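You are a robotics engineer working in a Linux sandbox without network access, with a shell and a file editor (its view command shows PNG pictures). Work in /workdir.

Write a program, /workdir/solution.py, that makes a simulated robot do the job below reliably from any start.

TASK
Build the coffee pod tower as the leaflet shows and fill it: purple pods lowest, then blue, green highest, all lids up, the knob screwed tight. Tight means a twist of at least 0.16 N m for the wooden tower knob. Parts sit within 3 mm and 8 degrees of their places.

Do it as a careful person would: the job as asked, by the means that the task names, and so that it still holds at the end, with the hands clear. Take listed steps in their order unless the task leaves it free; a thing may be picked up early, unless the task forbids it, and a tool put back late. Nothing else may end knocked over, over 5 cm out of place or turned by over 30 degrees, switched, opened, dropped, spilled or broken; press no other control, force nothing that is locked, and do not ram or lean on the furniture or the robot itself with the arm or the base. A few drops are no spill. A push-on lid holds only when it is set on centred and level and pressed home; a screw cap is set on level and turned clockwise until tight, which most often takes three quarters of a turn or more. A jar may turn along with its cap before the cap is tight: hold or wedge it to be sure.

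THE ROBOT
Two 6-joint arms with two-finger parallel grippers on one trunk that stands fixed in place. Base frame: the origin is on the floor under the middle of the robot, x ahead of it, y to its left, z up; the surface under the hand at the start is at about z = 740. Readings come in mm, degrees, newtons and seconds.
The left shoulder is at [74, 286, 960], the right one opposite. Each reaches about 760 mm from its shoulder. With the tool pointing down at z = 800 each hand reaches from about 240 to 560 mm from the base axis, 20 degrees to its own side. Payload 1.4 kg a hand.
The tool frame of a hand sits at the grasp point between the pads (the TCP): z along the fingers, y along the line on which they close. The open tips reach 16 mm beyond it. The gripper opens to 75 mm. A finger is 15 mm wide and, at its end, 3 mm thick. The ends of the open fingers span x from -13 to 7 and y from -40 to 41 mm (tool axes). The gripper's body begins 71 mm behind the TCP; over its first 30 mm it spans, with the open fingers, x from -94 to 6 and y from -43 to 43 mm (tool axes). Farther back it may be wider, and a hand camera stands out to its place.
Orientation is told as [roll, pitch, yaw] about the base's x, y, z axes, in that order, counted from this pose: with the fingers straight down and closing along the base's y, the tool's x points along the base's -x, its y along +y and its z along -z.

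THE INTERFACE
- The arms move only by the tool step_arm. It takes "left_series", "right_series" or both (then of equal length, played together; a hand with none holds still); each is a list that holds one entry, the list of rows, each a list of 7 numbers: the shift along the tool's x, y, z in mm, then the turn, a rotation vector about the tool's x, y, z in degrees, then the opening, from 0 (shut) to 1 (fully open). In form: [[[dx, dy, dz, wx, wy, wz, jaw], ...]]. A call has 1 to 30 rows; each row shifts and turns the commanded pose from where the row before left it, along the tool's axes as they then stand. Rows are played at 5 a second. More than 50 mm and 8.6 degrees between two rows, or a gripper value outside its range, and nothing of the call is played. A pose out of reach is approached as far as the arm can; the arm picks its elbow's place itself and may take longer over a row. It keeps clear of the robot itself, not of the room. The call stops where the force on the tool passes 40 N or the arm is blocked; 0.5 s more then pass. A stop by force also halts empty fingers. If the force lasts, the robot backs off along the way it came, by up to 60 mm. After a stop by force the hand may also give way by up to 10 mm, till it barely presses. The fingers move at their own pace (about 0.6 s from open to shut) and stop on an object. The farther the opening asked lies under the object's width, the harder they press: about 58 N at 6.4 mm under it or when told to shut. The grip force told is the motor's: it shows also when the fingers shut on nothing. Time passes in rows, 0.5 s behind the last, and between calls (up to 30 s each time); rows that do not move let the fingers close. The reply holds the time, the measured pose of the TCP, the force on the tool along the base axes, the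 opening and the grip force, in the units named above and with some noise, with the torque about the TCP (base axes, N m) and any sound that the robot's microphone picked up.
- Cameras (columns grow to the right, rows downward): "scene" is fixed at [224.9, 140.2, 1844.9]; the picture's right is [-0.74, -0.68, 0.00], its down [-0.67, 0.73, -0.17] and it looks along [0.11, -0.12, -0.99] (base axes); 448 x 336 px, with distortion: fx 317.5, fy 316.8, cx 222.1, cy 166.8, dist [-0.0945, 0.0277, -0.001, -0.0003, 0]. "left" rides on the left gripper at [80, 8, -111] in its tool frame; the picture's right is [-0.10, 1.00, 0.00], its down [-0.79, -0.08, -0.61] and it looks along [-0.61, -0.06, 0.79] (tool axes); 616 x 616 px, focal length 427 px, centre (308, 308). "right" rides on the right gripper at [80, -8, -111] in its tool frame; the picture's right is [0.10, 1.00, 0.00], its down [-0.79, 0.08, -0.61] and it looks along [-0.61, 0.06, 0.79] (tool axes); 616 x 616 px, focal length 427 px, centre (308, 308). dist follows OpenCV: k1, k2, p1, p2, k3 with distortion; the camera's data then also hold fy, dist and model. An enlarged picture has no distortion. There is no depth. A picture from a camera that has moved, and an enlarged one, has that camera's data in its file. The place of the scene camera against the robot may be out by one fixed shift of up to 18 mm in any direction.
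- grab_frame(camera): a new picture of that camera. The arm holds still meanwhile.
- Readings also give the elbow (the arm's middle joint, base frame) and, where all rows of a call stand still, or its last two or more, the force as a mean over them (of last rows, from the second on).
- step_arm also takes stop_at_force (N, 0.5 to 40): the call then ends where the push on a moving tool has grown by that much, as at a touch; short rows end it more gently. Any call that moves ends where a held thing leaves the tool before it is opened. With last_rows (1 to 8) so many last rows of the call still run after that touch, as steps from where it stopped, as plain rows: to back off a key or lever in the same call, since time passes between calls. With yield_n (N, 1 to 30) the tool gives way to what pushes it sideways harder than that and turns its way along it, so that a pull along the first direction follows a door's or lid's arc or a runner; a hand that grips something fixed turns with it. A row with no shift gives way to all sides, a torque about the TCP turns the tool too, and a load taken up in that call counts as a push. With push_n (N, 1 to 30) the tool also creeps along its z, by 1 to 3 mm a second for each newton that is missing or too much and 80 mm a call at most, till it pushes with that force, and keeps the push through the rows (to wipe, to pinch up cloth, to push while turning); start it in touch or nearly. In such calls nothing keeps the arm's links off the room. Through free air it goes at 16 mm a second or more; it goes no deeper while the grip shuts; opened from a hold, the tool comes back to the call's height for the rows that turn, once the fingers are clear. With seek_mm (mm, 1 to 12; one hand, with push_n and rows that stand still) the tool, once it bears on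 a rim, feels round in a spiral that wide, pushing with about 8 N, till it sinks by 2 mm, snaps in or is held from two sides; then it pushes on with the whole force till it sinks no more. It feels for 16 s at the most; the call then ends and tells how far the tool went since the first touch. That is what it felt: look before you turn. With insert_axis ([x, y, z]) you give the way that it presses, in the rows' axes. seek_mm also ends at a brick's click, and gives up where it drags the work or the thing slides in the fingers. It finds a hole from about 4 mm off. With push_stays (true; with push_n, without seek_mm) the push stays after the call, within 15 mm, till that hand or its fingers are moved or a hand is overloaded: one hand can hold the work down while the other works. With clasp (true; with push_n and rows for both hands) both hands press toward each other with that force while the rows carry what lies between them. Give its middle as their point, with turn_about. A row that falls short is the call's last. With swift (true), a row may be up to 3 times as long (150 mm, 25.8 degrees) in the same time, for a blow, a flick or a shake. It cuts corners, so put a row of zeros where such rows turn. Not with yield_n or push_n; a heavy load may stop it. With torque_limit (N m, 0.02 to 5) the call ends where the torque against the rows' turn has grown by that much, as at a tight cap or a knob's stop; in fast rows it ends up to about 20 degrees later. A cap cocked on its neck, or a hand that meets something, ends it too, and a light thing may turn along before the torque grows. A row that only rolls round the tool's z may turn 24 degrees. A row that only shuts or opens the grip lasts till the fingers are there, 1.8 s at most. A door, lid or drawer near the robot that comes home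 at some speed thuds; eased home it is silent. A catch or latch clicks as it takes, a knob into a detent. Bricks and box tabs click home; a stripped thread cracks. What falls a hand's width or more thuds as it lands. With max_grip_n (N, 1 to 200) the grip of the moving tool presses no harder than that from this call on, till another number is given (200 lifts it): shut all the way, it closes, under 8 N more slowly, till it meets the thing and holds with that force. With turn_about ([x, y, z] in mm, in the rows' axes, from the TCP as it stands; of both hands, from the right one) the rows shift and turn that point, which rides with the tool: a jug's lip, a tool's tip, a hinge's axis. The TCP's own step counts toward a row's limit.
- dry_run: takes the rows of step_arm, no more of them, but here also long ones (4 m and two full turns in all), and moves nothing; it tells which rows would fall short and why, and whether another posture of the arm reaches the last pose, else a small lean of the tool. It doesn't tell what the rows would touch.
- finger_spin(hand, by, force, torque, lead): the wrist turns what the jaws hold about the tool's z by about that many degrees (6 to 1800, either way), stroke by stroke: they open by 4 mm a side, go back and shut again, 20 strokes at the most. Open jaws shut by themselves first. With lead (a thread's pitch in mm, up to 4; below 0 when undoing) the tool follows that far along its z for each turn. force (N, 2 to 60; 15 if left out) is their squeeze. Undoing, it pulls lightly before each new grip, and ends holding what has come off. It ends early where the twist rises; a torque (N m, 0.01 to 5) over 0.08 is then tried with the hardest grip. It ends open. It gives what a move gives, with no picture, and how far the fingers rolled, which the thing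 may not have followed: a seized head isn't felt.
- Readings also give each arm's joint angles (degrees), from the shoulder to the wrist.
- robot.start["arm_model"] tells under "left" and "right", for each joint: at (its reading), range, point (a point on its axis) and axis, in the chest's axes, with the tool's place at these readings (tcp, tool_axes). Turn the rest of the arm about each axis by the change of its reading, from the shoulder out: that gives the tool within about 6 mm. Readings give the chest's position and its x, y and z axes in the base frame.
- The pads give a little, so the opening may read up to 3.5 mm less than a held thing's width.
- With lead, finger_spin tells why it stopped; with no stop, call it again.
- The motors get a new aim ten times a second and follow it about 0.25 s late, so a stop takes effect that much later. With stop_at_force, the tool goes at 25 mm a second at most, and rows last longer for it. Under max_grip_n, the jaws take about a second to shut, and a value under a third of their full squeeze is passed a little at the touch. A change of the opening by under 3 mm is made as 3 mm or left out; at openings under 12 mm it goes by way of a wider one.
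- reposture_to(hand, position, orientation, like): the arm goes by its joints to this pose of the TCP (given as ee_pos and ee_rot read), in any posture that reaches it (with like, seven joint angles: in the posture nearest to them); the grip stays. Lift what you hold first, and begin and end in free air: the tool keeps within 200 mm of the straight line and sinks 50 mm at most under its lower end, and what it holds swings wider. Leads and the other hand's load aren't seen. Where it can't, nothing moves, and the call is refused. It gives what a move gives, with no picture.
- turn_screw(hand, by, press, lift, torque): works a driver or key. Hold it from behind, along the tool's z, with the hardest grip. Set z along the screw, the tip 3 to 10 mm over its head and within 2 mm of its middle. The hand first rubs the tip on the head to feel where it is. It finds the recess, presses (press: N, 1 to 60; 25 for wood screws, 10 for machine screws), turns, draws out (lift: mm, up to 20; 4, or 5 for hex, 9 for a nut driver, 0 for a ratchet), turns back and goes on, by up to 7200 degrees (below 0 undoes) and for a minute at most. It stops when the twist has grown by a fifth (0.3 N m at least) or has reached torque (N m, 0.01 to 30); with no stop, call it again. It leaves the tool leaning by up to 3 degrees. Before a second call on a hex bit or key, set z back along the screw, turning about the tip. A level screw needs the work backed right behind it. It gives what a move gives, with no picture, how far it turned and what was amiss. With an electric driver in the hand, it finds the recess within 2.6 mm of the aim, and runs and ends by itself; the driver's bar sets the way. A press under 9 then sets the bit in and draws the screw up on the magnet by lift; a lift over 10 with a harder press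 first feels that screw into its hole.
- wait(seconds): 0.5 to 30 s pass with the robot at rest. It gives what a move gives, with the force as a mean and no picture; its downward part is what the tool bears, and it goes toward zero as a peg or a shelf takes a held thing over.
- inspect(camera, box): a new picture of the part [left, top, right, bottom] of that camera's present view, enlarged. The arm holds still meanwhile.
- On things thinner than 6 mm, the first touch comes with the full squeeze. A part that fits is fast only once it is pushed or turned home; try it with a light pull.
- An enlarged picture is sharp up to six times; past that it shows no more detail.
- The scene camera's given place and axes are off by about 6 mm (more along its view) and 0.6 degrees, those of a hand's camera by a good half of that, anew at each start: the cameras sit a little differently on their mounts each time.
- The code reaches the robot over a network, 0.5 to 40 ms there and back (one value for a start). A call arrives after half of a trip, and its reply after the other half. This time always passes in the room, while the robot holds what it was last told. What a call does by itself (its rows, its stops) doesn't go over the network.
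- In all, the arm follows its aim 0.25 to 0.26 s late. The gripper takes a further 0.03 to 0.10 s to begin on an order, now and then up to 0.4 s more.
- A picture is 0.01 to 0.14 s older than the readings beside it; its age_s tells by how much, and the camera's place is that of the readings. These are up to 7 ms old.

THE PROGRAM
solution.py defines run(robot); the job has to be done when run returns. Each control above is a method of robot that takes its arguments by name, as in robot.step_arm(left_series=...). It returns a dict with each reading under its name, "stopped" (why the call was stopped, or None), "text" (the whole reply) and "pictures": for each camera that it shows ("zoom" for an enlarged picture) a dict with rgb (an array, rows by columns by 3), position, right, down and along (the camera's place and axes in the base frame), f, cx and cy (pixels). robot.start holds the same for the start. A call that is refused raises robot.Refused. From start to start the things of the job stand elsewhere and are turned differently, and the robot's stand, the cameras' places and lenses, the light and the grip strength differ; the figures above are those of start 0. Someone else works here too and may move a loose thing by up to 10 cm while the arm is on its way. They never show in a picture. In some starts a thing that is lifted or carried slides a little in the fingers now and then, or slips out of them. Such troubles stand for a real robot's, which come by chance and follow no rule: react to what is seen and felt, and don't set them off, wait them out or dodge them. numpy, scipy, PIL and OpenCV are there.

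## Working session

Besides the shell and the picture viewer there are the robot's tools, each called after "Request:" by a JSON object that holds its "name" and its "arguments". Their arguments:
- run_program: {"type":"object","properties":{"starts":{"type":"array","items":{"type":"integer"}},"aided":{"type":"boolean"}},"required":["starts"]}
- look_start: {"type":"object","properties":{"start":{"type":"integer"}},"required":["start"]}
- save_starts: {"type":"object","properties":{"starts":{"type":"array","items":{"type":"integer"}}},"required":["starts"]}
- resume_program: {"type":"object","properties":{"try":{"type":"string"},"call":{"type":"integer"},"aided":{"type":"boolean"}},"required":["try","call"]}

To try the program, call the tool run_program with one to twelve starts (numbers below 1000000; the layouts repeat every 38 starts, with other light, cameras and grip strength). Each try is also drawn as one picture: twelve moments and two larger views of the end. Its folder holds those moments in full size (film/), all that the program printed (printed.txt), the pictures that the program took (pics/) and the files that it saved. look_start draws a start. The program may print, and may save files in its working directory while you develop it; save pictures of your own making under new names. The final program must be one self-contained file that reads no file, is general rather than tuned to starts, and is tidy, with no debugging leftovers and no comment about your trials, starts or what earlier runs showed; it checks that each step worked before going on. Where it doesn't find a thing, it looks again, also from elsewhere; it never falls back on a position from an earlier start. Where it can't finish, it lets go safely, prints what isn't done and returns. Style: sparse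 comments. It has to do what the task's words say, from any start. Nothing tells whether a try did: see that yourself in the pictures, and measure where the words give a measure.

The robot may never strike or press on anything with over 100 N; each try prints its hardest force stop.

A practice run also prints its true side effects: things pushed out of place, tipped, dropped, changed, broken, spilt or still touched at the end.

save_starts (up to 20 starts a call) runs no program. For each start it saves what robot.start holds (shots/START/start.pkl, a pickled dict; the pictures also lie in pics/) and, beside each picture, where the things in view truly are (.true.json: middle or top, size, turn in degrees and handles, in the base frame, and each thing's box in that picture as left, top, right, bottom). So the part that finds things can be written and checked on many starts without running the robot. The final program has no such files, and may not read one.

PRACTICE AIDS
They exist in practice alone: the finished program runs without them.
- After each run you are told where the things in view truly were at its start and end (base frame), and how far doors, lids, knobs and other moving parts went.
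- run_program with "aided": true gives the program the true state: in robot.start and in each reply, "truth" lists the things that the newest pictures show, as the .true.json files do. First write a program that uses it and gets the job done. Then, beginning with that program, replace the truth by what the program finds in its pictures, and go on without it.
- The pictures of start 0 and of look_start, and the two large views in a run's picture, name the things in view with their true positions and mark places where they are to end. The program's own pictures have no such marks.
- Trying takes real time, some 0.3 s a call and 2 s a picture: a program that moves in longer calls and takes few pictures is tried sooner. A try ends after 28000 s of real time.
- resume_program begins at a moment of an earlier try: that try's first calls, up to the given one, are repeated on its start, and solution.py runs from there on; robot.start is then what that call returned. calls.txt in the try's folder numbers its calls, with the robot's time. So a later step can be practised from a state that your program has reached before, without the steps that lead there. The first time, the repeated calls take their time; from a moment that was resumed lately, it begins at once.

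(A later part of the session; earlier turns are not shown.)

```bash
cd /workdir; cat an4.py; cat an5.py; cat kin.py; cat solution.py
```

```text
from an3 import *
import scipy.sparse as sp
G0=dict(dr=74,dz=3,rc=50,ro=23,ri=20,rz=11,hr=11,hz=22,sq=5.7,fr=74,fz=10,cr=12,cz=14,pr=20.8,pz=45,lr=25.5,f=1.)
GN=list(G0)
def curves(t,g,x,cp):
    c=np.array([*(np.array(t['centre'][:2])+x[:2]),t['foot_top_z'][0]]); n=t['name']; out=[]
    def C(c_,r,k,kind,side=0,h=0):
        P,N=circ(c_,r,k); near=N@(cp-np.r_[t['centre'][:2],0]-np.r_[(c_-c)[:2],0])
        keep=np.ones(k,bool)
        if side==1: keep=near>0.25*(cp[2]-c[2])
        if side==-1: keep=near<-0.1*(cp[2]-c[2])
        if side==2: P[near>r,2]-=h
        out.append((P[keep],N[keep],kind))
    if 'tier' in n:
        C(c+[0,0,g['dz']],g['dr'],90,'up',-1); C(c,g['dr'],90,'up',1)
        for k in range(4):
            a=np.radians(t['yaw']+x[2]+45+90*k); e=c+[g['rc']*np.cos(a),g['rc']*np.sin(a),g['rz']]
            C(e,g['ri'],32,'up',-1); C(e,g['ro'],32,'down',1)
        C(c+[0,0,g['hz']],g['hr'],24,'down',1)
        for k in range(4):
            a=np.radians(t['yaw']+x[2]+90*k); N=np.array([np.cos(a),np.sin(a),0]); Tn=np.cross([0,0,1],N)
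            out.append((c+[0,0,g['hz']]+N*g['sq']+np.linspace(-3.5,3.5,4)[:,None]*Tn,np.tile(N,(4,1)),'up'))
    elif 'foot' in n:
        C(c+[0,0,g['fz']],g['fr'],90,'up',-1); C(c+[0,0,g['cz']],g['cr'],32,'down')
    elif 'pod' in n: C(c+[0,0,g['pz']],g['pr'],40,'ridge'); C(c+[0,0,g['pz']],g['lr'],40,'edge',-1)
    return out
def run(s,h,free):
    D=pickle.load(open(f'runs/006_start{s}/log.pkl','rb')); F=pickle.load(open(f'fit{s}.pkl','rb'))
    T=[t for t in {(t['name'],tuple(t['centre'])):t for l in D['log'] for t in l['o2']['truth']}.values() if 'sleeve' not in t['name']]
    K=Kin(D['start']['arm_model'][h]); L=[l for l in D['log'] if l['cam']==h]; F=[f for l,f in zip(D['log'],F) if l['cam']==h]
    cams=[Cam(l['pic']) for l in L]; qs=[qof(l['o'],h) for l in L]; ts=[torques(K,q) for q in qs]
    for i,l in enumerate(L):
        cams[i].mask=gmask(h); qs[i]=K.ik(*pose(l['o'],h),qs[i])[0]*0.5+qs[i]*0.5
    mp=np.mean([pose(l['o'],h)[1].T@(c.p-pose(l['o'],h)[0]) for l,c in zip(L,cams)],0); mR=Rot.from_matrix([pose(l['o'],h)[1].T@c.R for l,c in zip(L,cams)]).mean().as_matrix()
    def kpose(x,i):
        pf,Rf=K.fk(qs[i]+np.radians(x[:6]+x[6:12]*ts[i]))
        Rb=rv(np.radians(x[21:24])); pf=Rb@(pf-K.pt[0])+K.pt[0]+x[18:21]; Rf=Rb@Rf
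        return pf+Rf@(mp+x[12:15]),Rf@rv(np.radians(x[15:18]))@mR
    pri=np.array([5]*6+[1]*6+[3]*3+[.4]*3+[5]*3+[1]*3)
    def res(x):
        out=[]
        for i,(p,R,q) in enumerate(F):
            if q is None or q[1]<140: continue
            pc,Rc=kpose(x,i); g=np.array([0,-50,250.]); out+=[*(pc+Rc@g-p-R@g),*Rot.from_matrix(Rc@R.T).as_rotvec(degrees=True)*3]
        return np.r_[out,x/pri]
    th=least_squares(res,np.zeros(24),loss='soft_l1').x
    th=least_squares(res,th,loss='cauchy').x
    n=len(L); dp=np.zeros((n,6)); ob=np.zeros((len(T),3)); g=np.array(list(G0.values()),float)
    gs=np.array([(0.02 if k=='f' else 2) if k in free else 1e-4 for k in GN])
    def setcam(i,th,d,f):
        p,R=kpose(th,i); cams[i].R=R@rv(np.radians(d[3:])); cams[i].p=p+R@d[:3]+(R-cams[i].R)@[0,0,200]; cams[i].f=426.8*f
    for it,rng in enumerate((5,4,3,2,2,1.5,1.5)):
        N=24+len(g)+ob.size+dp.size; H=np.zeros((N,N)); b=np.zeros(N); tot=[]; infos=[]
        for i,cam in enumerate(cams):
            setcam(i,th,dp[i],g[-1]); cp=kpose(th,i)[0]; Hi=np.zeros((6,6))
            for j,t in enumerate(T):
                if np.linalg.norm(cp-t['centre'])>450: continue
                cs=curves(t,dict(zip(GN,g)),ob[j],cp); ss=[search(cam,P,Nn,rng,k,5) if len(P) else (np.zeros((0,2)),np.zeros((0,2)),np.zeros(0,bool),np.zeros(0)) for P,Nn,k in cs]
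                uv,nn,ok,st=[np.concatenate(x) for x in zip(*ss)]; P=np.concatenate([c[0] for c in cs]); ok&=(P-cam.p)@cam.R[:,2]>30
                if ok.sum()<12: continue
                fr=lambda P: ((cam.proj(P)-uv)*nn).sum(1)[ok]
                gp=lambda g,o: np.concatenate([c[0] for c in curves(t,dict(zip(GN,g)),o,cp)])
                r=fr(P); cols=[];idx=[]
                for k in range(len(g)-1):
                    if GN[k] in free:
                        P2=gp(g+np.eye(len(g))[k]*1e-5,ob[j])
                        if len(P2)==len(P): cols.append((fr(P2)-r)/1e-5); idx.append(24+k)
                for k in range(3):
                    P2=gp(g,ob[j]+np.eye(3)[k]*1e-5)
                    if len(P2)==len(P): cols.append((fr(P2)-r)/1e-5); idx.append(24+len(g)+3*j+k)
                cam.f+=426.8e-5; cols.append((fr(P)-r)/1e-5); idx.append(24+len(g)-1); cam.f-=426.8e-5
                Q=((P-cam.p)@cam.R)[ok]; Jq=cam.f*np.c_[nn[ok]/Q[:,2:],-(nn[ok]*Q[:,:2]).sum(1)/Q[:,2]**2]
                Jd=np.c_[-Jq,np.radians(np.cross(Jq,Q-[0,0,200]))]
                if not infos or infos[-1][0]!=i:
                    p0,Ra=kpose(th,i); M=[]
                    for k in range(24):
                        p1,Rb=kpose(th+np.eye(24)[k]*1e-4,i); M.append(np.r_[Ra.T@(p1+Rb[:,2]*200-p0-Ra[:,2]*200),Rot.from_matrix(Ra.T@Rb).as_rotvec(degrees=True)]/1e-4)
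                    infos.append([i,np.array(M).T,0])
                Jm=np.c_[np.array(cols).T,Jd,Jd@infos[-1][1]]; idx+=list(24+len(g)+ob.size+6*i+np.arange(6))+list(range(24))
                w=1/(1+(r/(rng/4))**2)/0.6**2; H[np.ix_(idx,idx)]+=Jm.T@(Jm*w[:,None]); b[idx]-=Jm.T@(w*r); tot.append(r); infos[-1][2]+=ok.sum()
        x=np.r_[th,g-list(G0.values()),ob.ravel(),dp.ravel()]; sg=np.r_[pri,gs,np.tile([.3,.3,.5],len(T)),np.tile([.5,.5,.5,.1,.1,.1],n)]
        dx=np.linalg.solve(H+np.diag(1/sg**2),b-x/sg**2); th+=dx[:24]; g+=dx[24:24+len(g)]; ob+=dx[24+len(g):24+len(g)+ob.size].reshape(-1,3); dp+=dx[-dp.size:].reshape(-1,6)
    print(s,h,'med res',np.median(np.abs(np.concatenate(tot))),{k:round(float(v),3) for k,v in zip(GN,g) if k in free}); print(th[:6],th[6:12],th[12:18],th[18:]); print('dp rms',dp.std(0))
    for i,cam in enumerate(cams): setcam(i,th,dp[i],g[-1])
    pickle.dump(dict(th=th,dp=dp,qs=qs,ts=ts,poses=[(c.p,c.R) for c in cams],qc=[K.ik(*l['cmd'][h],q)[0] for l,q in zip(L,qs)],tags=[l['tag'] for l in L],K=K,mp=mp,mR=mR,n={i:k for i,_,k in infos}),open(f'ba{s}{h}.pkl','wb'))
    return cams,T,ob,g
if __name__=='__main__':
    s=int(sys.argv[1])
    cams,T,ob,g=run(s,'left','dz rc ro ri rz hr hz sq fz cr cz f'.split())
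    ims=[]
    for cam in cams[0:24:4]:
        im=cv2.resize(cam.rgb[:400,:,::-1],None,fx=1.5,fy=1.5,interpolation=cv2.INTER_CUBIC)
        for t,o in zip(T,ob):
            for P,_,_ in curves(t,dict(zip(GN,g)),o,cam.p):
                for uv in cam.proj(P): cv2.circle(im,tuple(np.int32(np.clip((uv+.5)*1.5-.5,-1e4,1e4)*16)),12,(0,0,255),-1,cv2.LINE_AA,4)
        ims.append(im)
    mont(ims[:4],f'view/a{s}.png',2)
    run(s,'right','pr pz lr f'.split())
from an3 import *
def moments(K,q):
    p,R,P,A,F=K.chain(q)
    com=[(P[1]+P[2])/2,(P[2]+P[3])/2,P[4],P[5],p+R@[-35,0,-90]]; m=[1.3,1.0,0.45,0.4,0.7]
    M=np.zeros((6,3))
    for j in range(6):
        for k in range(max(0,j-1),5): M[j]+=np.cross(com[k]-P[j],[0,0,-9.81*m[k]])/1000
    return M
sets={}
for s in (0,7):
  for h in ('left','right'):
    B=pickle.load(open(f'ba{s}{h}.pkl','rb')); K=B['K']; th=B['th']; rows=[]
    qprev=B['qs'][0]
    for i,q in enumerate(B['qs']):
        mv=np.sign(q-qprev); 
        if B['tags'][i]=='rep': mv=np.sign([1,1,-1,1,1,1])*(-1 if B['tags'][i-1]!='rep' else 1)
        qprev=q
        if B['n'].get(i,0)<200: continue
        qq=q+np.radians(th[:6]); p,R,P,A,F=K.chain(qq); pc=p+R@B['mp']; Rc=R@B['mR']; g=pc+Rc[:,2]*200
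        pt,Rt=B['poses'][i]; y=np.r_[pt+Rt[:,2]*200-g,Rot.from_matrix(Rt@Rc.T).as_rotvec(degrees=True)]
        tw=lambda a,c: np.r_[np.radians(np.cross(a,g-c)),a]
        M=moments(K,qq); t=(M*A).sum(1); f={}
        for j in range(6):
            T=tw(A[j],P[j]); f['off',j]=T; f['sag',j]=T*t[j]; f['play',j]=T*np.tanh(t[j]/0.1); f['mv',j]=T*mv[j]; f['gain',j]=T*(q[j]-np.mean(B['qs'],0)[j]); f['sin',j]=T*np.sin(q[j]); f['cos',j]=T*np.cos(q[j]); f['sin2',j]=T*np.sin(2*q[j]); f['cos2',j]=T*np.cos(2*q[j])
            f['bend',j]=tw(M[j]-A[j]*t[j],P[j]); f['lag',j]=T*np.degrees(B['qc'][i][j]-q[j])
            for k in range(3):
                f['dhp',j*3+k]=np.r_[F[j][0][:,k],0,0,0]; f['dhr',j*3+k]=tw(F[j][0][:,k],P[j])
        for k in range(3):
            f['cam',k]=np.r_[R[:,k],0,0,0]; f['camr',k]=tw(R[:,k],pc); f['base',k]=np.eye(6)[k]; f['baser',k]=tw(np.eye(3)[k],P[0])
        rows.append((f,y))
    sets[s,h]=rows
W=np.array([1,1,1,5,5,5.])/0.4
sig=dict(off=4,sag=1,play=.3,mv=.3,gain=1,sin=.5,cos=.5,sin2=.3,cos2=.3,bend=.5,lag=.3,dhp=1,dhr=.3,cam=3,camr=.4,base=5,baser=1)
def fitm(groups,show=()):
    out=[]
    for key,rows in sets.items():
        ks=[k for k in rows[0][0] if k[0] in groups or k in groups]; X=np.array([[f[k]*W for k in ks] for f,_ in rows]).transpose(0,2,1); Y=np.array([y*W for _,y in rows])
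        H=np.einsum('nij,nik->jk',X,X)+np.diag([1/sig[k[0]]**2 for k in ks]); b=np.einsum('nij,ni->j',X,Y); x=np.linalg.solve(H,b)
        e=np.array([Y[i]-X[i]@np.linalg.solve(H-X[i].T@X[i],b-X[i].T@Y[i]) for i in range(len(Y))])/W
        out+=[np.sqrt((e[:,:3]**2).mean()),np.sqrt((e[:,3:]**2).mean())]
        for g in show: print('   ',key,g,np.array([v for k,v in zip(ks,x) if k[0]==g]))
    print(groups,np.array(out))
if __name__=='__main__':
  b=['off','cam','camr']
  fitm(b); b+=['sag']; fitm(b)
  for g in ('base','baser','bend','play'): fitm(b+[g])
  b+=['base','baser']; fitm(b)
  for g in (['play'],['mv'],['gain'],['sin','cos'],['sin2','cos2'],['bend'],['lag'],['dhp'],['dhr']): fitm(b+g)
  fitm(b+['play','mv','gain','bend'],['sag','play','mv','gain','bend','base','baser'])
import numpy as np
from scipy.spatial.transform import Rotation as Rot
J=[0,1,3,4,5,6]
def rv(w):
    t=np.linalg.norm(w)
    if t<1e-12: return np.eye(3)
    k=w/t; K=np.array([[0,-k[2],k[1]],[k[2],0,-k[0]],[-k[1],k[0],0]])
    return np.eye(3)+np.sin(t)*K+(1-np.cos(t))*K@K
class Kin:
    def __init__(s,m,chest=(0,0,960.)):
        s.q0=np.radians(np.array(m['at'])[J]); s.lim=np.radians(np.array(m['range'])[J])
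        s.pt=np.array(m['point'])[J]+chest; s.ax=np.array(m['axis'])[J]; s.ax/=np.linalg.norm(s.ax,axis=1)[:,None]
        s.p0=np.array(m['tcp'])+chest; u,_,v=np.linalg.svd(np.array(m['tool_axes']).T); s.R0=u@v
    def chain(s,q):
        R=np.eye(3); t=np.zeros(3); P=[];A=[];F=[]
        for i in range(6):
            P.append(R@s.pt[i]+t); A.append(R@s.ax[i])
            Ri=rv(s.ax[i]*(q[i]-s.q0[i])); t=t+R@(s.pt[i]-Ri@s.pt[i]); R=R@Ri; F.append((R,t))
        return R@s.p0+t,R@s.R0,np.array(P),np.array(A),F
    def fk(s,q): return s.chain(q)[:2]
    def jac(s,q):
        p,R,P,A,_=s.chain(q); return p,R,np.vstack([np.cross(A,p-P).T,A.T])
    def ik(s,p,R,q):
        q=np.array(q,float)
        for i in range(60):
            p1,R1,Jm=s.jac(q); e=np.r_[p-p1,Rot.from_matrix(R@R1.T).as_rotvec()]
            W=np.array([1,1,1,200,200,200.])
            if np.abs(e*W).max()<1e-3: break
            Jw=Jm*W[:,None]; dq=np.linalg.solve(Jw.T@Jw+np.eye(6)*4,Jw.T@(e*W)); q+=dq*min(1,0.4/np.abs(dq).max())
        return q,np.abs(e*W).max()
def qof(o,h): return np.radians(np.array(o[h+'_joint angles'])[J])
import numpy as np, cv2, pickle
from scipy.spatial.transform import Rotation as Rot
R0=np.diag([-1.,1.,-1.])
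def rpy(r): return Rot.from_euler('xyz',r,degrees=True).as_matrix()@R0
def pose(o,h): return np.array(o[h+'_ee_pos'],float), rpy(o[h+'_ee_rot'])
def rows_to(p0,Ra,p1,Rb,jaw,step=40,turn=8):
    w=Rot.from_matrix(Ra.T@Rb).as_rotvec(degrees=True)
    n=int(max(1,np.ceil(np.linalg.norm(p1-p0)/step),np.ceil(np.linalg.norm(w)/turn)))
    rows=[];R=Ra
    for i in range(n):
        rows.append([*map(float,R.T@(p1-p0)/n),*map(float,w/n),jaw]); R=R@Rot.from_rotvec(w/n,degrees=True).as_matrix()
    return rows
class Dev:
    def __init__(s,robot):
        s.r=robot; s.o=robot.start; s.cmd={h:pose(s.o,h) for h in ('left','right')}; s.jaw={'left':1.0,'right':1.0}; s.log=[]
    def go(s,h,p,r,jaw=None,**k):
        if jaw is not None: s.jaw[h]=jaw
        R=rpy(r) if np.ndim(r)==1 else r; p=np.array(p,float)
        rows=rows_to(*s.cmd[h],p,R,s.jaw[h],k.pop('step',40))
        while rows:
            s.o=s.r.step_arm(**{h+'_series':[rows[:30]]},**k); rows=rows[30:]
        s.cmd[h]=(p,R); pm,Rm=pose(s.o,h)
        print(h,'go',p,np.round(r,1) if np.ndim(r)==1 else '','err',np.round(pm-p,1),np.round(Rot.from_matrix(Rm@R.T).as_rotvec(degrees=True),1),'F',s.o[h+'_force'],'q',s.o[h+'_joint angles'],s.o['stopped'])
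        return s.o
    def pic(s,h,box=None,tag=''):
        o=s.r.grab_frame(camera=h) if box is None else s.r.inspect(camera=h,box=box)
        p=o['pictures'][h if box is None else 'zoom']
        s.log.append(dict(cam=h,pic=p,o={k:v for k,v in s.o.items() if k!='pictures'},o2={k:v for k,v in o.items() if k!='pictures'},cmd=dict(s.cmd),tag=tag,box=box))
        return p
    def save(s,name='log.pkl'):
        pickle.dump(dict(start=s.r.start,log=s.log),open(name,'wb'))
import numpy as np
from scipy.spatial.transform import Rotation as Rot
J=[0,1,3,4,5,6]
def rv(w):
    t=np.linalg.norm(w)
    if t<1e-12: return np.eye(3)
    k=w/t; K=np.array([[0,-k[2],k[1]],[k[2],0,-k[0]],[-k[1],k[0],0]])
    return np.eye(3)+np.sin(t)*K+(1-np.cos(t))*K@K
class Kin:
    def __init__(s,m,chest=(0,0,960.)):
        s.q0=np.radians(np.array(m['at'])[J]); s.lim=np.radians(np.array(m['range'])[J])
        s.pt=np.array(m['point'])[J]+chest; s.ax=np.array(m['axis'])[J]; s.ax/=np.linalg.norm(s.ax,axis=1)[:,None]
        s.p0=np.array(m['tcp'])+chest; u,_,v=np.linalg.svd(np.array(m['tool_axes']).T); s.R0=u@v
    def chain(s,q):
        R=np.eye(3); t=np.zeros(3); P=[];A=[];F=[]
        for i in range(6):
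            P.append(R@s.pt[i]+t); A.append(R@s.ax[i])
            Ri=rv(s.ax[i]*(q[i]-s.q0[i])); t=t+R@(s.pt[i]-Ri@s.pt[i]); R=R@Ri; F.append((R,t))
        return R@s.p0+t,R@s.R0,np.array(P),np.array(A),F
    def fk(s,q): return s.chain(q)[:2]
    def jac(s,q):
        p,R,P,A,_=s.chain(q); return p,R,np.vstack([np.cross(A,p-P).T,A.T])
    def ik(s,p,R,q):
        q=np.array(q,float)
        for i in range(60):
            p1,R1,Jm=s.jac(q); e=np.r_[p-p1,Rot.from_matrix(R@R1.T).as_rotvec()]
            W=np.array([1,1,1,200,200,200.])
            if np.abs(e*W).max()<1e-3: break
            Jw=Jm*W[:,None]; dq=np.linalg.solve(Jw.T@Jw+np.eye(6)*4,Jw.T@(e*W)); q+=dq*min(1,0.4/np.abs(dq).max())
        return q,np.abs(e*W).max()
def qof(o,h): return np.radians(np.array(o[h+'_joint angles'])[J])
def run(robot):
    np.set_printoptions(precision=2,suppress=True,linewidth=200)
    d=Dev(robot); h='left'; rng=np.random.default_rng(0)
    def call(rows,**k):
        d.o=robot.step_arm(left_series=[rows],**k); pm,Rm=pose(d.o,h); return pm
    Z=[0,0,0,0,0,0,1.0]
    d.go(h,[480,300,900],[0,0,0]); base=np.array([480,300,900.])
    def to(p,n=1):
        rows=rows_to(*d.cmd[h],p,d.cmd[h][1],1.0,step=max(np.linalg.norm(p-d.cmd[h][0])/n+1e-6,1e-6)); d.cmd[h]=(p.copy(),d.cmd[h][1]); return rows
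    for name in ['plain','zeros','slow','tiny','easeout']:
        E=[]
        for k in range(6):
            p=base+rng.uniform(-15,15,3)
            if name=='plain': r=to(p,2)
            if name=='zeros': r=to(p,2)+[Z]*6
            if name=='slow': r=to(p,12)
            if name=='tiny': r=to(p,2)+[[0.02*(-1)**i,0,0,0,0,0,1.0] for i in range(10)]
            if name=='easeout':
                r=[]
                for i in range(7): r+=to(d.cmd[h][0]+(p-d.cmd[h][0])*0.55)
                r+=to(p)
            E.append(call(r)-p)
        print(name,np.array(E).round(1).tolist(),'rms',np.sqrt(np.mean(np.square(E),0)))
    for name,gain,n in [('loop1',1,1),('loop.5',.5,1),('loop.7n4',.7,4),('nudge',0,1)]:
        for k in range(3):
            p=base+rng.uniform(-15,15,3); e=call(to(p,2))-p; E=[e]
            for i in range(7):
                e=call(to(d.cmd[h][0]-gain*e+(0.02*(-1)**i if gain==0 else 0),n))-p; E.append(e)
            print(name,np.array(E).round(1).tolist())
```

View /workdir/start0/pics/000_scene.png

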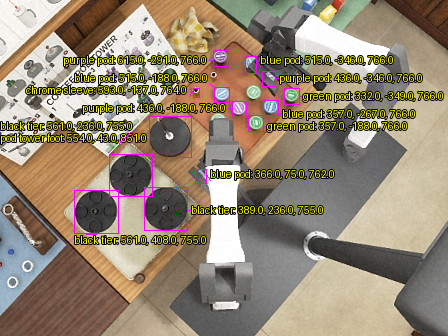

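```bash
cd /workdir; cat an3.py | head -30; cat mont.py; cat > t.py <<'E'
import pickle,json,numpy as np
np.set_printoptions(precision=3,suppress=True,linewidth=200)
from kin import *
for s in (0,7):
  for h in ('left','right'):
    B=pickle.load(open(f'ba{s}{h}.pkl','rb')); print(s,h,B['th'].round(3).tolist(),B['mp'],B['mR'].round(4).tolist())
D=pickle.load(open('runs/006_start0/log.pkl','rb'))
l=D['log'][3]; print({k:v for k,v in l['pic'].items() if k!='rgb'}); print(l['o']['left_ee_pos'],l['o']['left_ee_rot'],l['o']['left_joint angles'])
T={(t['name'],tuple(t['centre'])):t for l in D['log'] for t in l['o2']['truth']}
for t in T.values(): print({k:v for k,v in t.items() if k!='box'})
print(D['start']['arm_model']['left'])
E
python t.py
```

```text
from an1 import *
def torques(K,q):
    p,R,P,A,F=K.chain(q)
    com=[(P[1]+P[2])/2,(P[2]+P[3])/2,P[4],P[5],p+R@[-35,0,-90]]; m=[1.3,1.0,0.45,0.4,0.7]
    t=np.zeros(6)
    for j in range(1,6):
        for k in range(j-1,5): t[j]+=A[j]@np.cross(com[k]-P[j],[0,0,-9.81*m[k]])/1000
    return t
if __name__=='__main__':
 for s in (0,7):
  D=pickle.load(open(f'runs/006_start{s}/log.pkl','rb')); F=pickle.load(open(f'fit{s}.pkl','rb'))
  for h in ('left','right'):
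    K=Kin(D['start']['arm_model'][h]); dat=[]
    for l,(p,R,q) in zip(D['log'],F):
        if l['cam']!=h or q is None or q[0]<0.7 or q[1]<140: continue
        c=Cam(l['pic']); pm,Rm=pose(l['o'],h); qq=qof(l['o'],h); qc,_=K.ik(*l['cmd'][h],qq)
        dat.append((qq,torques(K,qq),Rm.T@(c.p-pm),Rm.T@c.R,p,R,qc))
    mp=np.mean([d[2] for d in dat],0); mR=Rot.from_matrix([d[3] for d in dat]).mean().as_matrix()
    def res(x,pri):
        out=[]
        for q,t,_,_,p,R,qc in dat:
            pf,Rf=K.fk(q+np.radians(x[:6]+x[6:12]*t+x[24:30]*(q-K.q0)))
            Rb=rv(np.radians(x[21:24])); pf=Rb@(pf-K.pt[0])+K.pt[0]+x[18:21]; Rf=Rb@Rf
            pc=pf+Rf@(mp+x[12:15]); Rc=Rf@rv(np.radians(x[15:18]))@mR
            g=np.array([0,-50,250.])
            out+=[*(pc+Rc@g-p-R@g),*Rot.from_matrix(Rc@R.T).as_rotvec(degrees=True)*3]
        return np.r_[out,x/pri]
    for name,pri in dict(off=[5]*6+[1e-3]*6+[3]*3+[.4]*3+[1e-3]*12,sag=[5]*6+[1]*6+[3]*3+[.4]*3+[1e-3]*12,base=[5]*6+[1]*6+[3]*3+[.4]*3+[5]*3+[1]*3+[1e-3]*6,gain=[5]*6+[1]*6+[3]*3+[.4]*3+[5]*3+[1]*3+[1]*6).items():
        r=least_squares(res,np.zeros(30),args=(np.array(pri),),loss='soft_l1'); e=r.fun[:-30].reshape(-1,6)
        print(s,h,len(dat),name,'mad',np.median(np.abs(e),0)*1.48/[1,1,1,3,3,3]); print('    ',r.x[:6],r.x[6:12],r.x[12:18],r.x[18:24],r.x[24:])
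import sys, cv2, numpy as np
def mont(files, out, cols, scale=1.0, labels=None):
    ims=[]
    for i,f in enumerate(files):
        im=cv2.imread(f) if isinstance(f,str) else f.copy()
        im=cv2.resize(im,None,fx=scale,fy=scale,interpolation=cv2.INTER_AREA if scale<1 else cv2.INTER_CUBIC)
        if labels: cv2.putText(im,str(labels[i]),(5,20),0,0.7,(0,0,255),2)
        ims.append(im)
    h=max(i.shape[0] for i in ims); w=max(i.shape[1] for i in ims)
    rows=(len(ims)+cols-1)//cols
    M=np.zeros((rows*h,cols*w,3),np.uint8)
    for k,im in enumerate(ims):
        M[(k//cols)*h:(k//cols)*h+im.shape[0],(k%cols)*w:(k%cols)*w+im.shape[1]]=im
    cv2.imwrite(out,M)
if __name__=='__main__':
    mont(sys.argv[4:],sys.argv[1],int(sys.argv[2]),float(sys.argv[3]),labels=[f.split('/')[-1][:-4] for f in sys.argv[4:]])
0 left [1.093, -0.321, 0.939, 0.225, 3.738, -4.72, -0.0, 0.056, -0.093, 0.712, 1.053, 0.131, 0.283, 0.366, -0.806, 0.017, -0.162, 0.017, 3.692, -6.0, -1.472, -0.232, -0.523, -0.044] [  80.134    8.404 -111.455] [[-0.0976, -0.7875, -0.6086], [0.9952, -0.0772, -0.0596], [-0.0, -0.6115, 0.7913]]
0 right [-0.146, 0.175, 0.443, 0.27, -0.45, 2.732, -0.0, 0.054, -0.053, 0.704, 0.72, 0.902, -0.324, 3.662, -4.755, 0.425, -0.014, -0.123, 2.911, -2.31, -2.507, -0.001, -1.144, -0.006] [  80.64    -8.06  -110.654] [[0.0972, -0.7876, -0.6084], [0.9953, 0.077, 0.0594], [0.0001, -0.6113, 0.7914]]
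7 left [0.058, -0.215, 1.502, -0.257, 0.437, 1.595, 0.0, 0.064, -0.133, 0.908, 1.417, -0.359, -3.9, -0.603, 3.192, 0.104, 0.342, 0.004, 3.914, 0.736, -1.552, 0.108, -1.077, -0.002] [  80.37     7.53  -111.294] [[-0.0964, -0.787, -0.6093], [0.9953, -0.0762, -0.0591], [0.0001, -0.6122, 0.7907]]
7 right [1.365, 0.829, 1.307, 0.468, 2.927, -5.369, 0.0, 0.024, -0.163, 0.863, 1.026, 0.546, -1.262, 0.93, 0.016, 0.33, -0.113, -0.067, 5.151, 3.213, -3.57, -0.303, -1.766, 0.055] [  80.43    -7.638 -110.549] [[0.0987, -0.7869, -0.6091], [0.9951, 0.0781, 0.0603], [0.0001, -0.6121, 0.7908]]
{'position': array([512. , 400.1, 941.3]), 'right': array([ 0.992, -0.122,  0.018]), 'down': array([-0.089, -0.608,  0.789]), 'along': array([-0.086, -0.784, -0.615]), 'f': 426.8, 'cx': 308.0, 'cy': 308.0, 'age_s': 0.03}
[500.1, 293.8, 852.8] [-0.3, -14.4, -91.5] [1.0, 41.8, 0.0, 75.1, 63.5, 75.6, -90.6]
{'name': 'pod tower foot', 'centre': [554.0, 43.0, 851.0], 'size': [148.0, 148.0, 222.0], 'yaw': -107.0, 'tilt': 0, 'foot_top_z': [740.0, 962.0]}
{'name': 'black tier', 'centre': [561.0, 408.0, 755.0], 'size': [148.0, 148.0, 22.0], 'yaw': -90.0, 'tilt': 0, 'foot_top_z': [744.0, 766.0]}
{'name': 'purple pod', 'centre': [436.0, -188.0, 766.0], 'size': [51.0, 51.0, 45.0], 'yaw': -20.0, 'tilt': 0, 'foot_top_z': [744.0, 789.0]}
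{'name': 'purple pod', 'centre': [436.0, -346.0, 766.0], 'size': [51.0, 51.0, 45.0], 'yaw': 50.0, 'tilt': 0, 'foot_top_z': [744.0, 789.0]}
{'name': 'purple pod', 'centre': [615.0, -291.0, 766.0], 'size': [51.0, 51.0, 45.0], 'yaw': 49.0, 'tilt': 0, 'foot_top_z': [744.0, 789.0]}
{'name': 'chrome sleeve', 'centre': [593.0, -137.0, 764.0], 'size': [20.0, 20.0, 40.0], 'yaw': -90.0, 'tilt': 0, 'foot_top_z': [744.0, 784.0]}
{'name': 'black tier', 'centre': [561.0, 236.0, 755.0], 'size': [148.0, 148.0, 22.0], 'yaw': -90.0, 'tilt': 0, 'foot_top_z': [744.0, 766.0]}
{'name': 'blue pod', 'centre': [357.0, -267.0, 766.0], 'size': [51.0, 51.0, 45.0], 'yaw': -65.0, 'tilt': 0, 'foot_top_z': [744.0, 789.0]}
{'name': 'blue pod', 'centre': [366.0, 75.0, 762.0], 'size': [51.0, 51.0, 45.0], 'yaw': 19.0, 'tilt': 0, 'foot_top_z': [740.0, 785.0]}
{'name': 'blue pod', 'centre': [515.0, -188.0, 766.0], 'size': [51.0, 51.0, 45.0], 'yaw': 75.0, 'tilt': 0, 'foot_top_z': [744.0, 789.0]}
{'name': 'blue pod', 'centre': [515.0, -346.0, 766.0], 'size': [51.0, 51.0, 45.0], 'yaw': 145.0, 'tilt': 0, 'foot_top_z': [744.0, 789.0]}
{'name': 'chrome sleeve', 'centre': [426.0, -418.0, 760.0], 'size': [20.0, 20.0, 40.0], 'yaw': -28.0, 'tilt': 0, 'foot_top_z': [740.0, 780.0]}
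{'name': 'black tier', 'centre': [389.0, 236.0, 755.0], 'size': [148.0, 148.0, 22.0], 'yaw': -90.0, 'tilt': 0, 'foot_top_z': [744.0, 766.0]}
{'name': 'green pod', 'centre': [357.0, -188.0, 766.0], 'size': [51.0, 51.0, 45.0], 'yaw': -40.0, 'tilt': 0, 'foot_top_z': [744.0, 789.0]}
{'name': 'green pod', 'centre': [332.0, -349.0, 766.0], 'size': [51.0, 51.0, 45.0], 'yaw': -147.0, 'tilt': 0, 'foot_top_z': [744.0, 789.0]}
{'name': 'green pod', 'centre': [436.0, -267.0, 766.0], 'size': [51.0, 51.0, 45.0], 'yaw': 100.0, 'tilt': 0, 'foot_top_z': [744.0, 789.0]}
{'name': 'purple pod', 'centre': [350.0, -12.0, 762.0], 'size': [51.0, 51.0, 45.0], 'yaw': -76.0, 'tilt': 0, 'foot_top_z': [740.0, 785.0]}
{'name': 'green pod', 'centre': [458.0, -107.0, 766.0], 'size': [51.0, 51.0, 45.0], 'yaw': 30.0, 'tilt': 0, 'foot_top_z': [744.0, 789.0]}
{'at': [44.52, 17.74, 0.0, 86.74, 75.04, 90.36, 44.47], 'range': [[-148.0, 173.0], [-88.0, 118.0], [0.0, 0.0], [2.0, 175.0], [-88.0, 88.0], [2.0, 178.0], [-118.0, 118.0]], 'point': [[60.0, 300.0, -40.9], [74.2, 286.0, 0.0], [74.2, 286.0, 0.0], [131.6, 229.6, 251.4], [311.4, 52.7, 248.3], [340.0, 24.6, 174.6], [312.2, 52.2, 139.0]], 'axis': [[0.0, 0.0, -1.0], [0.7012, 0.713, 0.0], [0.0, 0.0, 0.0], [0.7012, 0.713, 0.0], [0.7012, 0.713, 0.0], [0.7129, -0.7012, 0.0084], [-0.0104, 0.0015, 0.9999]], 'slides': [False, False, False, False, False, False, False], 'tcp': [269.6, 52.1, 7.5], 'tool_axes': [[-0.9999, 0.0009, -0.0104], [0.0009, 1.0, -0.0014], [0.0104, -0.0015, -0.9999]]}
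```

```bash
mkdir -p /workdir/src; cd /workdir; cat > src/a_kin.py <<'E'
import cv2
import numpy as np
from scipy.optimize import least_squares
from scipy.spatial.transform import Rotation as Rot

rad, deg, norm = np.radians, np.degrees, np.linalg.norm
UP = np.array([0., 0., 1.])
DOWN = np.diag([-1., 1., -1.])
LOW, HIGH = rad([-140, -88, -88, -178, -88, -118]), rad([140, 118, 85, -2, 88, 118])
UPPER, FORE, BEND, LINK = 264., np.hypot(245, 60), np.arctan2(245, 60), 74.
HAND = np.array([-44., 0., -166.3])


def turn(axis, angle):
    angle = np.asarray(angle, float)
    i, j = (axis + 1) % 3, (axis + 2) % 3
    R = np.zeros(angle.shape + (3, 3))
    R[..., axis, axis] = 1
    R[..., i, i] = R[..., j, j] = np.cos(angle)
    R[..., j, i] = np.sin(angle)
    R[..., i, j] = -np.sin(angle)
    return R


def spin(vector):
    return Rot.from_rotvec(vector, degrees=True).as_matrix()


def unspin(R):
    return Rot.from_matrix(R).as_rotvec(degrees=True)


def aim(yaw, tilt=0.):
    """Tool axes with a level closing line; a negative tilt points the fingers outward."""
    return turn(2, rad(yaw)) @ turn(1, rad(tilt)) @ DOWN


def heading(angle):
    angle = rad(np.asarray(angle, float))
    return np.stack([np.cos(angle), np.sin(angle), 0 * angle], -1)


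def bearing(v):
    return deg(np.arctan2(v[..., 1], v[..., 0]))


def wrap(angle, period=360.):
    return (angle + period / 2) % period - period / 2


def at(p, z):
    return np.array([p[0], p[1], z], float)


def apart(a, b):
    return norm(np.asarray(a)[..., :2] - np.asarray(b)[..., :2], axis=-1)


def forward(base, q):
    """Tool pose, the points of joints 2 to 5 and the wrist's axes."""
    a, b, c, d, e, g = np.moveaxis(q, -1, 0)
    out = heading(deg(a))

    def lean(t):
        return np.sin(t)[..., None] * out + np.cos(t)[..., None] * UP

    shoulder = base + 20 * out
    elbow = shoulder + UPPER * lean(b)
    knuckle = elbow + FORE * lean(b + c + BEND)
    wrist = knuckle - LINK * lean(b + c + d)
    W = turn(2, a) @ turn(1, b + c + d) @ turn(0, e)
    R = W @ turn(2, g)
    return wrist + R @ HAND, R @ DOWN, np.stack([shoulder, elbow, knuckle, wrist], -2), W


def inverse(base, p, R):
    R = R @ DOWN
    w = p - R @ HAND - base
    a = np.arctan2(w[..., 1], w[..., 0])
    M = turn(2, -a) @ R
    s = np.arctan2(M[..., 0, 2], M[..., 2, 2])
    e = -np.arcsin(np.clip(M[..., 1, 2], -1, 1))
    g = np.arctan2(M[..., 1, 0], M[..., 1, 1])
    r = np.hypot(w[..., 0], w[..., 1]) - 20 + LINK * np.sin(s)
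    z = w[..., 2] + LINK * np.cos(s)
    with np.errstate(invalid='ignore'):
        k = np.arccos((r * r + z * z - UPPER ** 2 - FORE ** 2) / (2 * UPPER * FORE))
    b = np.arctan2(r, z) - np.arctan2(FORE * np.sin(k), UPPER + FORE * np.cos(k))
    return np.stack([a, b, k - BEND, s - b - k + BEND, e, g], -1)


def slack(q):
    """Degrees left to the nearest joint limit."""
    return np.nan_to_num(deg(np.minimum(q - LOW, HIGH - q)).min(-1), nan=-99.)
E
cat > src/b_arm.py <<'E'


class Trouble(Exception):
    pass


class Arm:
    # Joint offsets, base shift, base tilt, camera shift, camera turn, sag of joints 2 to 5.
    PRIOR = np.array([0] * 6 + [3.5, 0, -2, 0, -1, 0] + [0] * 6 + [0, 0, .8, .9])
    SPREAD = np.array([1.5, 1.5, 1.5, 1.5, 4, 4, 4, 5, 4, .5, .8, .3, 3, 3, 3, .4, .4, .4, .1, .1, .4, .4])

    def __init__(self, robot, name):
        self.robot, self.name, self.reply = robot, name, robot.start
        points = robot.start['arm_model'][name]['point']
        self.base = np.array(robot.start['chest position']) + [points[0][0], points[0][1], points[1][2]]
        self.side = np.sign(self.base[1])
        self.x = self.PRIOR.copy()
        self.sent = self.read()
        self.jaw = 1.
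        self.lag = np.zeros(6)
        self.load = None

    def read(self):
        R = Rot.from_euler('xyz', self.reply[self.name + '_ee_rot'], degrees=True).as_matrix() @ DOWN
        return np.array(self.reply[self.name + '_ee_pos'], float), R

    def joints(self):
        told = rad(np.delete(self.reply[self.name + '_joint angles'], 2) * [-1, 1, 1, 1, 1, 1] - np.array([0, 0, 90, 90, 90, 0]))
        q = inverse(self.base, *self.read())
        return q

    def opening(self):
        return self.reply[self.name + '_opening']

    def force(self):
        return np.array(self.reply[self.name + '_force'])

    def bend(self, q, x):
        """True minus read joint angles."""
        p, R, points, W = forward(self.base, q + rad(x[:6]))
        lever = (p + R @ [-35, 0, -120])[..., None, :] - points
        pitch = heading(deg(q[..., 0]) + 90)
        axes = np.stack([pitch, pitch, pitch, W[..., 0]], -2)
        moment = (np.cross(lever, -UP) * axes).sum(-1) / 100
        extra = np.zeros(q.shape)
        extra[..., 1:5] = moment * x[18:22]
        return rad(x[:6] + extra)

    def tool(self, q=None, x=None):
        """Where the tool truly is at the read joint angles q."""
        q = self.joints() if q is None else q
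        x = self.x if x is None else x
        p, R = forward(self.base, q + self.bend(q, x))[:2]
        B = spin(x[9:12])
        return (p - self.base) @ B.T + self.base + x[6:9], B @ R

    def solve(self, p, R):
        B = spin(self.x[9:12])
        q = inverse(self.base, (p - self.base - self.x[6:9]) @ B + self.base, B.T @ R)
        return q - self.bend(q - rad(self.x[:6]), self.x)

    def eye(self, q=None, x=None):
        x = self.x if x is None else x
        p, R = self.tool(q, x)
        shift, axes = self.mount
        return p + R @ (shift + x[12:15]), R @ spin(x[15:18]) @ axes

    def play(self, path, rest=0, **options):
        """Sends the arm through the joint angles in path; returns why it stopped early, if it did."""
        rows, (p0, R0) = [], self.sent
        for q in path:
            if slack(q) < 0:
                raise Trouble('a pose is out of reach')
            p, R = forward(self.base, q + self.lag)[:2]
            shift, twist = p - p0, unspin(R0.T @ R)
            n = int(max(norm(shift) / 48, norm(twist) / 8.4)) + 1
            for k in range(n):
                rows.append([*((R0 @ spin(twist * k / n)).T @ shift / n).tolist(), *(twist / n).tolist(), self.jaw])
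            p0, R0 = p, R
        rows += [[0.] * 6 + [self.jaw]] * rest
        for k in range(0, len(rows), 30):
            self.reply = self.robot.step_arm(**{self.name + '_series': [rows[k:k + 30]]}, **options)
            if self.reply['stopped']:
                self.sent, self.lag = self.read(), np.zeros(6)
                return self.reply['stopped']
        self.sent = p0, R0
        if len(path):
            self.goal = path[-1]

    def line(self, p, R, step=25., start=None):
        p0, R0 = start or self.tool(self.goal)
        twist = unspin(R0.T @ R)
        t = np.linspace(0, 1, int(max(norm(p - p0) / step, norm(twist) / (step / 4))) + 2)[1:, None]
        return self.solve(p0 + t * (p - p0), R0 @ spin(t * twist))

    def go(self, p, R, step=25., **options):
        return self.play(self.line(np.asarray(p, float), R, step), **options)

    def swing(self, q, **options):
        t = np.linspace(0, 1, int(deg(np.abs(q - self.goal)).max() / 5) + 2)[1:, None]
        self.lag = np.zeros(6)
        return self.play(self.goal + t * (q - self.goal), **options)

    def trim(self, within=.4, tries=6):
        """Works off what friction leaves between the goal and the readings."""
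        for _ in range(tries):
            (p, R), (p1, R1) = self.tool(self.goal), self.tool()
            if apart(p, p1) < within and abs(p[2] - p1[2]) < 2.5 * within and norm(unspin(R.T @ R1)) < 1.5 * within:
                return True
            self.lag = self.lag + .55 * (self.goal - self.joints())
            self.play([self.goal])
        return False

    def grip(self, width, force=None):
        self.jaw = float(np.clip(width / 75., 0, 1))
        self.play([], rest=2, **({} if force is None else {'max_grip_n': force}))
        return self.opening()
E
cat > t.py <<'E'
import pickle,sys
exec(open('src/a_kin.py').read()+open('src/b_arm.py').read())
np.set_printoptions(precision=2,suppress=True,linewidth=200)
class Rb: pass
out={}
for s in (0,7):
  D=pickle.load(open(f'runs/006_start{s}/log.pkl','rb')); r=Rb(); r.start=D['start']
  for h in ('left','right'):
    B=pickle.load(open(f'ba{s}{h}.pkl','rb')); A=Arm(r,h); A.mount=(B['mp'],B['mR']); L=[l for l in D['log'] if l['cam']==h]
    Q=[];P=[];RR=[];dq=[]
    for i,l in enumerate(L):
        A.reply=l['o']; q=inverse(A.base,*A.read()); dq.append(np.r_[deg(q),np.delete(l['o'][h+'_joint angles'],2)])
        if B['n'].get(i,0)>200: Q.append(q); P.append(B['poses'][i][0]); RR.append(B['poses'][i][1])
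    Q,P,RR=map(np.array,(Q,P,RR))
    def res(x):
        p,R=A.eye(Q,x); return np.r_[(p+R[:,:,2]*200-P-RR[:,:,2]*200).ravel()/.5,unspin(R@RR.transpose(0,2,1)).ravel()/.1,(x-A.PRIOR)/A.SPREAD]
    f=least_squares(res,A.PRIOR,loss='soft_l1'); n=len(Q)*3
    print(s,h,A.base,len(Q),f.x,f.fun[:n].std()*.5,f.fun[n:2*n].std()*.1)
    out[s,h]=(f.x.round(3).tolist(),B['mp'].round(2).tolist(),B['mR'].round(5).tolist())
    A.x=f.x; p,R=A.tool(Q); print('   solve err',np.abs(deg(A.solve(p,R)-Q)).max())
print(np.array(dq)[:3]); print([k for k in r.start])
open('src/cal.py','w').write('CAL='+repr(out)+'\n')
E
sed -i '/told = rad/d' src/b_arm.py; OMP_NUM_THREADS=1 python t.py
```

```text
0 left [ 60.  300.1 960. ] 42 [-1.04 -0.4   0.79  0.39  3.78 -4.79  2.99 -6.24 -1.42 -0.25 -0.52 -0.04  0.34  0.44 -0.76  0.01 -0.11  0.01  0.17 -0.17  1.06  1.44] 0.4715422073659838 0.08282726129732976
   solve err 0.011801679541292064
0 right [  60.  -299.9  960. ] 41 [-0.1  -0.09  0.43  0.41  0.46 -2.71  2.02 -2.57 -1.74 -0.01 -1.09 -0.02 -0.21  3.75 -4.05  0.42  0.02 -0.07  0.19 -0.11  1.05  0.88] 0.4976270111694737 0.10990485761143581
   solve err 0.015531564308807002
7 left [ 60.  299.9 959.9] 47 [-0.07 -0.33  1.51 -0.13  0.49  1.6   3.06  0.62 -1.64  0.04 -1.05 -0.   -3.81 -0.54  2.68  0.1   0.41 -0.    0.19 -0.27  1.32  1.8 ] 0.518459872238364 0.143790348196243
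   solve err 0.013964425996006283
7 right [  60.  -300.1  959.9] 34 [ 1.42  0.75  1.28  0.28 -2.99  5.34  4.38  3.62 -2.16 -0.26 -1.76  0.04 -1.11  0.82 -0.45  0.36 -0.04 -0.06  0.09 -0.17  1.18  1.55] 0.6214079634089724 0.1480323265400868
   solve err 0.012138423677460488
[[ 23.8   40.54  -9.05 -29.18  23.3  -35.14  23.8   40.6   80.9   60.9   66.7   35.1 ]
 [ 19.46  10.11  22.71 -42.11  -7.05  35.47  19.4   10.1  112.8   47.8   97.   -35.6 ]
 [ 32.79  -9.23  45.81 -61.98  -1.55  40.44  32.7   -9.2  135.8   28.    91.5  -40.5 ]]
['stopped', 'text', 'time', 'left_ee_pos', 'left_ee_rot', 'left_force', 'left_ft_torque', 'left_opening', 'left_gripper_force', 'left_joint angles', 'left_elbow', 'right_ee_pos', 'right_ee_rot', 'right_force', 'right_ft_torque', 'right_opening', 'right_gripper_force', 'right_joint angles', 'right_elbow', 'chest position', 'chest axes', 'truth', 'pictures', 'arm_model']
```

```bash
cd /workdir; sed -i 's/\[0, 0, .8, .9\])/[.16, -.18, 1.15, 1.4])/; s/.1, .1, .4, .4\])/.1, .1, .25, .4])/' src/b_arm.py
sed -i 's/        self.jaw = 1.$/        self.goal = self.joints()\n        self.jaw = 1./' src/b_arm.py
cat > src/dev.py <<'E'
import pickle
np.set_printoptions(precision=1,suppress=True,linewidth=200)
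LOG=[]
def setup(robot,s):
    A={}
    for h in ('left','right'):
        a=A[h]=Arm(robot,h); x,mp,mR=CAL[s,h]; a.x=np.array(x); a.mount=(np.array(mp),np.array(mR)); a.jaw=1. if a.reply[h+'_gripper_force']<3 else 0.
    return A['left'],A['right']
def say(a,tag):
    p,R=a.tool(); g,G=a.tool(a.goal)
    print(tag,'t',a.reply['time'],'p',p,'err',p-g,unspin(R@G.T),'F',a.force(),'T',a.reply[a.name+'_ft_torque'],'open',a.opening(),a.reply[a.name+'_gripper_force'],a.reply['stopped'],[l for l in a.reply['text'].split('\n') if 'sound' in l.lower() or 'hear' in l.lower()])
def snap(a,tag,box=None):
    o=a.robot.grab_frame(camera=a.name) if box is None else a.robot.inspect(camera=a.name,box=box)
    pic=o['pictures'][a.name if box is None else 'zoom']
    LOG.append(dict(tag=tag,arm=a.name,pic=pic,q=a.joints(),eye=a.eye(),tool=a.tool(),truth=o.get('truth'),open=a.opening(),box=box))
    cv2.imwrite(f'{len(LOG):02d}_{tag}.png',pic['rgb'][...,::-1]); return o
def truth(o,name=''):
    for t in o.get('truth',[]):
        if name in t['name']: print('    ',{k:v for k,v in t.items() if k not in('box',)})
def dump(): pickle.dump(LOG,open('log.pkl','wb'))
E
cat > mk.sh <<'E'
#!/bin/bash
cd /workdir; cat src/a_kin.py src/b_arm.py src/cal.py src/dev.py "$@" > solution.py; python -m py_compile solution.py
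E
chmod +x mk.sh
cat > src/e1.py <<'E'
def pod(L,src,z0,dst,z1,y0,y1,tilt):
    L.swing(L.solve(at(src,z0+100),aim(y0,tilt))); say(L,'over'); snap(L,'over')
    L.go(at(src,z0+45-2),aim(y0,tilt),15); L.trim(); say(L,'at'); snap(L,'at')
    L.grip(0,12); L.play([],rest=3); say(L,'grip'); 
    L.go(at(src,z0+110),aim(y0,tilt)); say(L,'up'); snap(L,'held')
    L.swing(L.solve(at(dst,z1+80),aim(y1,tilt))); L.go(at(dst,z1+58),aim(y1,tilt),10); L.trim(); say(L,'hover'); snap(L,'hover')
    L.go(at(dst,z1+43),aim(y1,tilt),5); say(L,'down')
    L.grip(62); say(L,'open'); L.go(at(dst,z1+100),aim(y1,tilt)); L.grip(75); truth(snap(L,'after'),'pod')
def run(robot):
    L,Rt=setup(robot,0)
    print(robot.dry_run(left_series=[[[0,0,-300,0,0,0,1]]])['text'])
    try:
        pod(L,(366,75),740,(525.6,372.6),747,-80,0,-15)
        print(L.reply['text'])
        pod(L,(350,-12),740,(525.6,443.4),747,-60,10,-15)
        R=aim(-17,-40); g=np.array([554,43,905.]); back=heading(-17)
        L.swing(L.solve(g-back*70+[0,0,20],R)); say(L,'pre'); snap(L,'pre')
        L.go(g,R,15); L.trim(); say(L,'at'); snap(L,'post')
        L.grip(0,200); say(L,'grip')
        L.go(g+[0,0,25],R,10); say(L,'up'); truth(snap(L,'footup'),'foot')
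        L.go([440,45,930],R,15); L.go([352,58,930],R,15); L.trim(); say(L,'carried'); truth(snap(L,'footup'),'foot')
        L.go([352,58,904],R,5); say(L,'down'); L.grip(75); L.go(np.array([352,58,960])-back*60,R); truth(snap(L,'footdown'),'foot')
    except Trouble as e: print('trouble',e)
    dump()
E
./mk.sh src/e1.py
```

```text
(no output)
```

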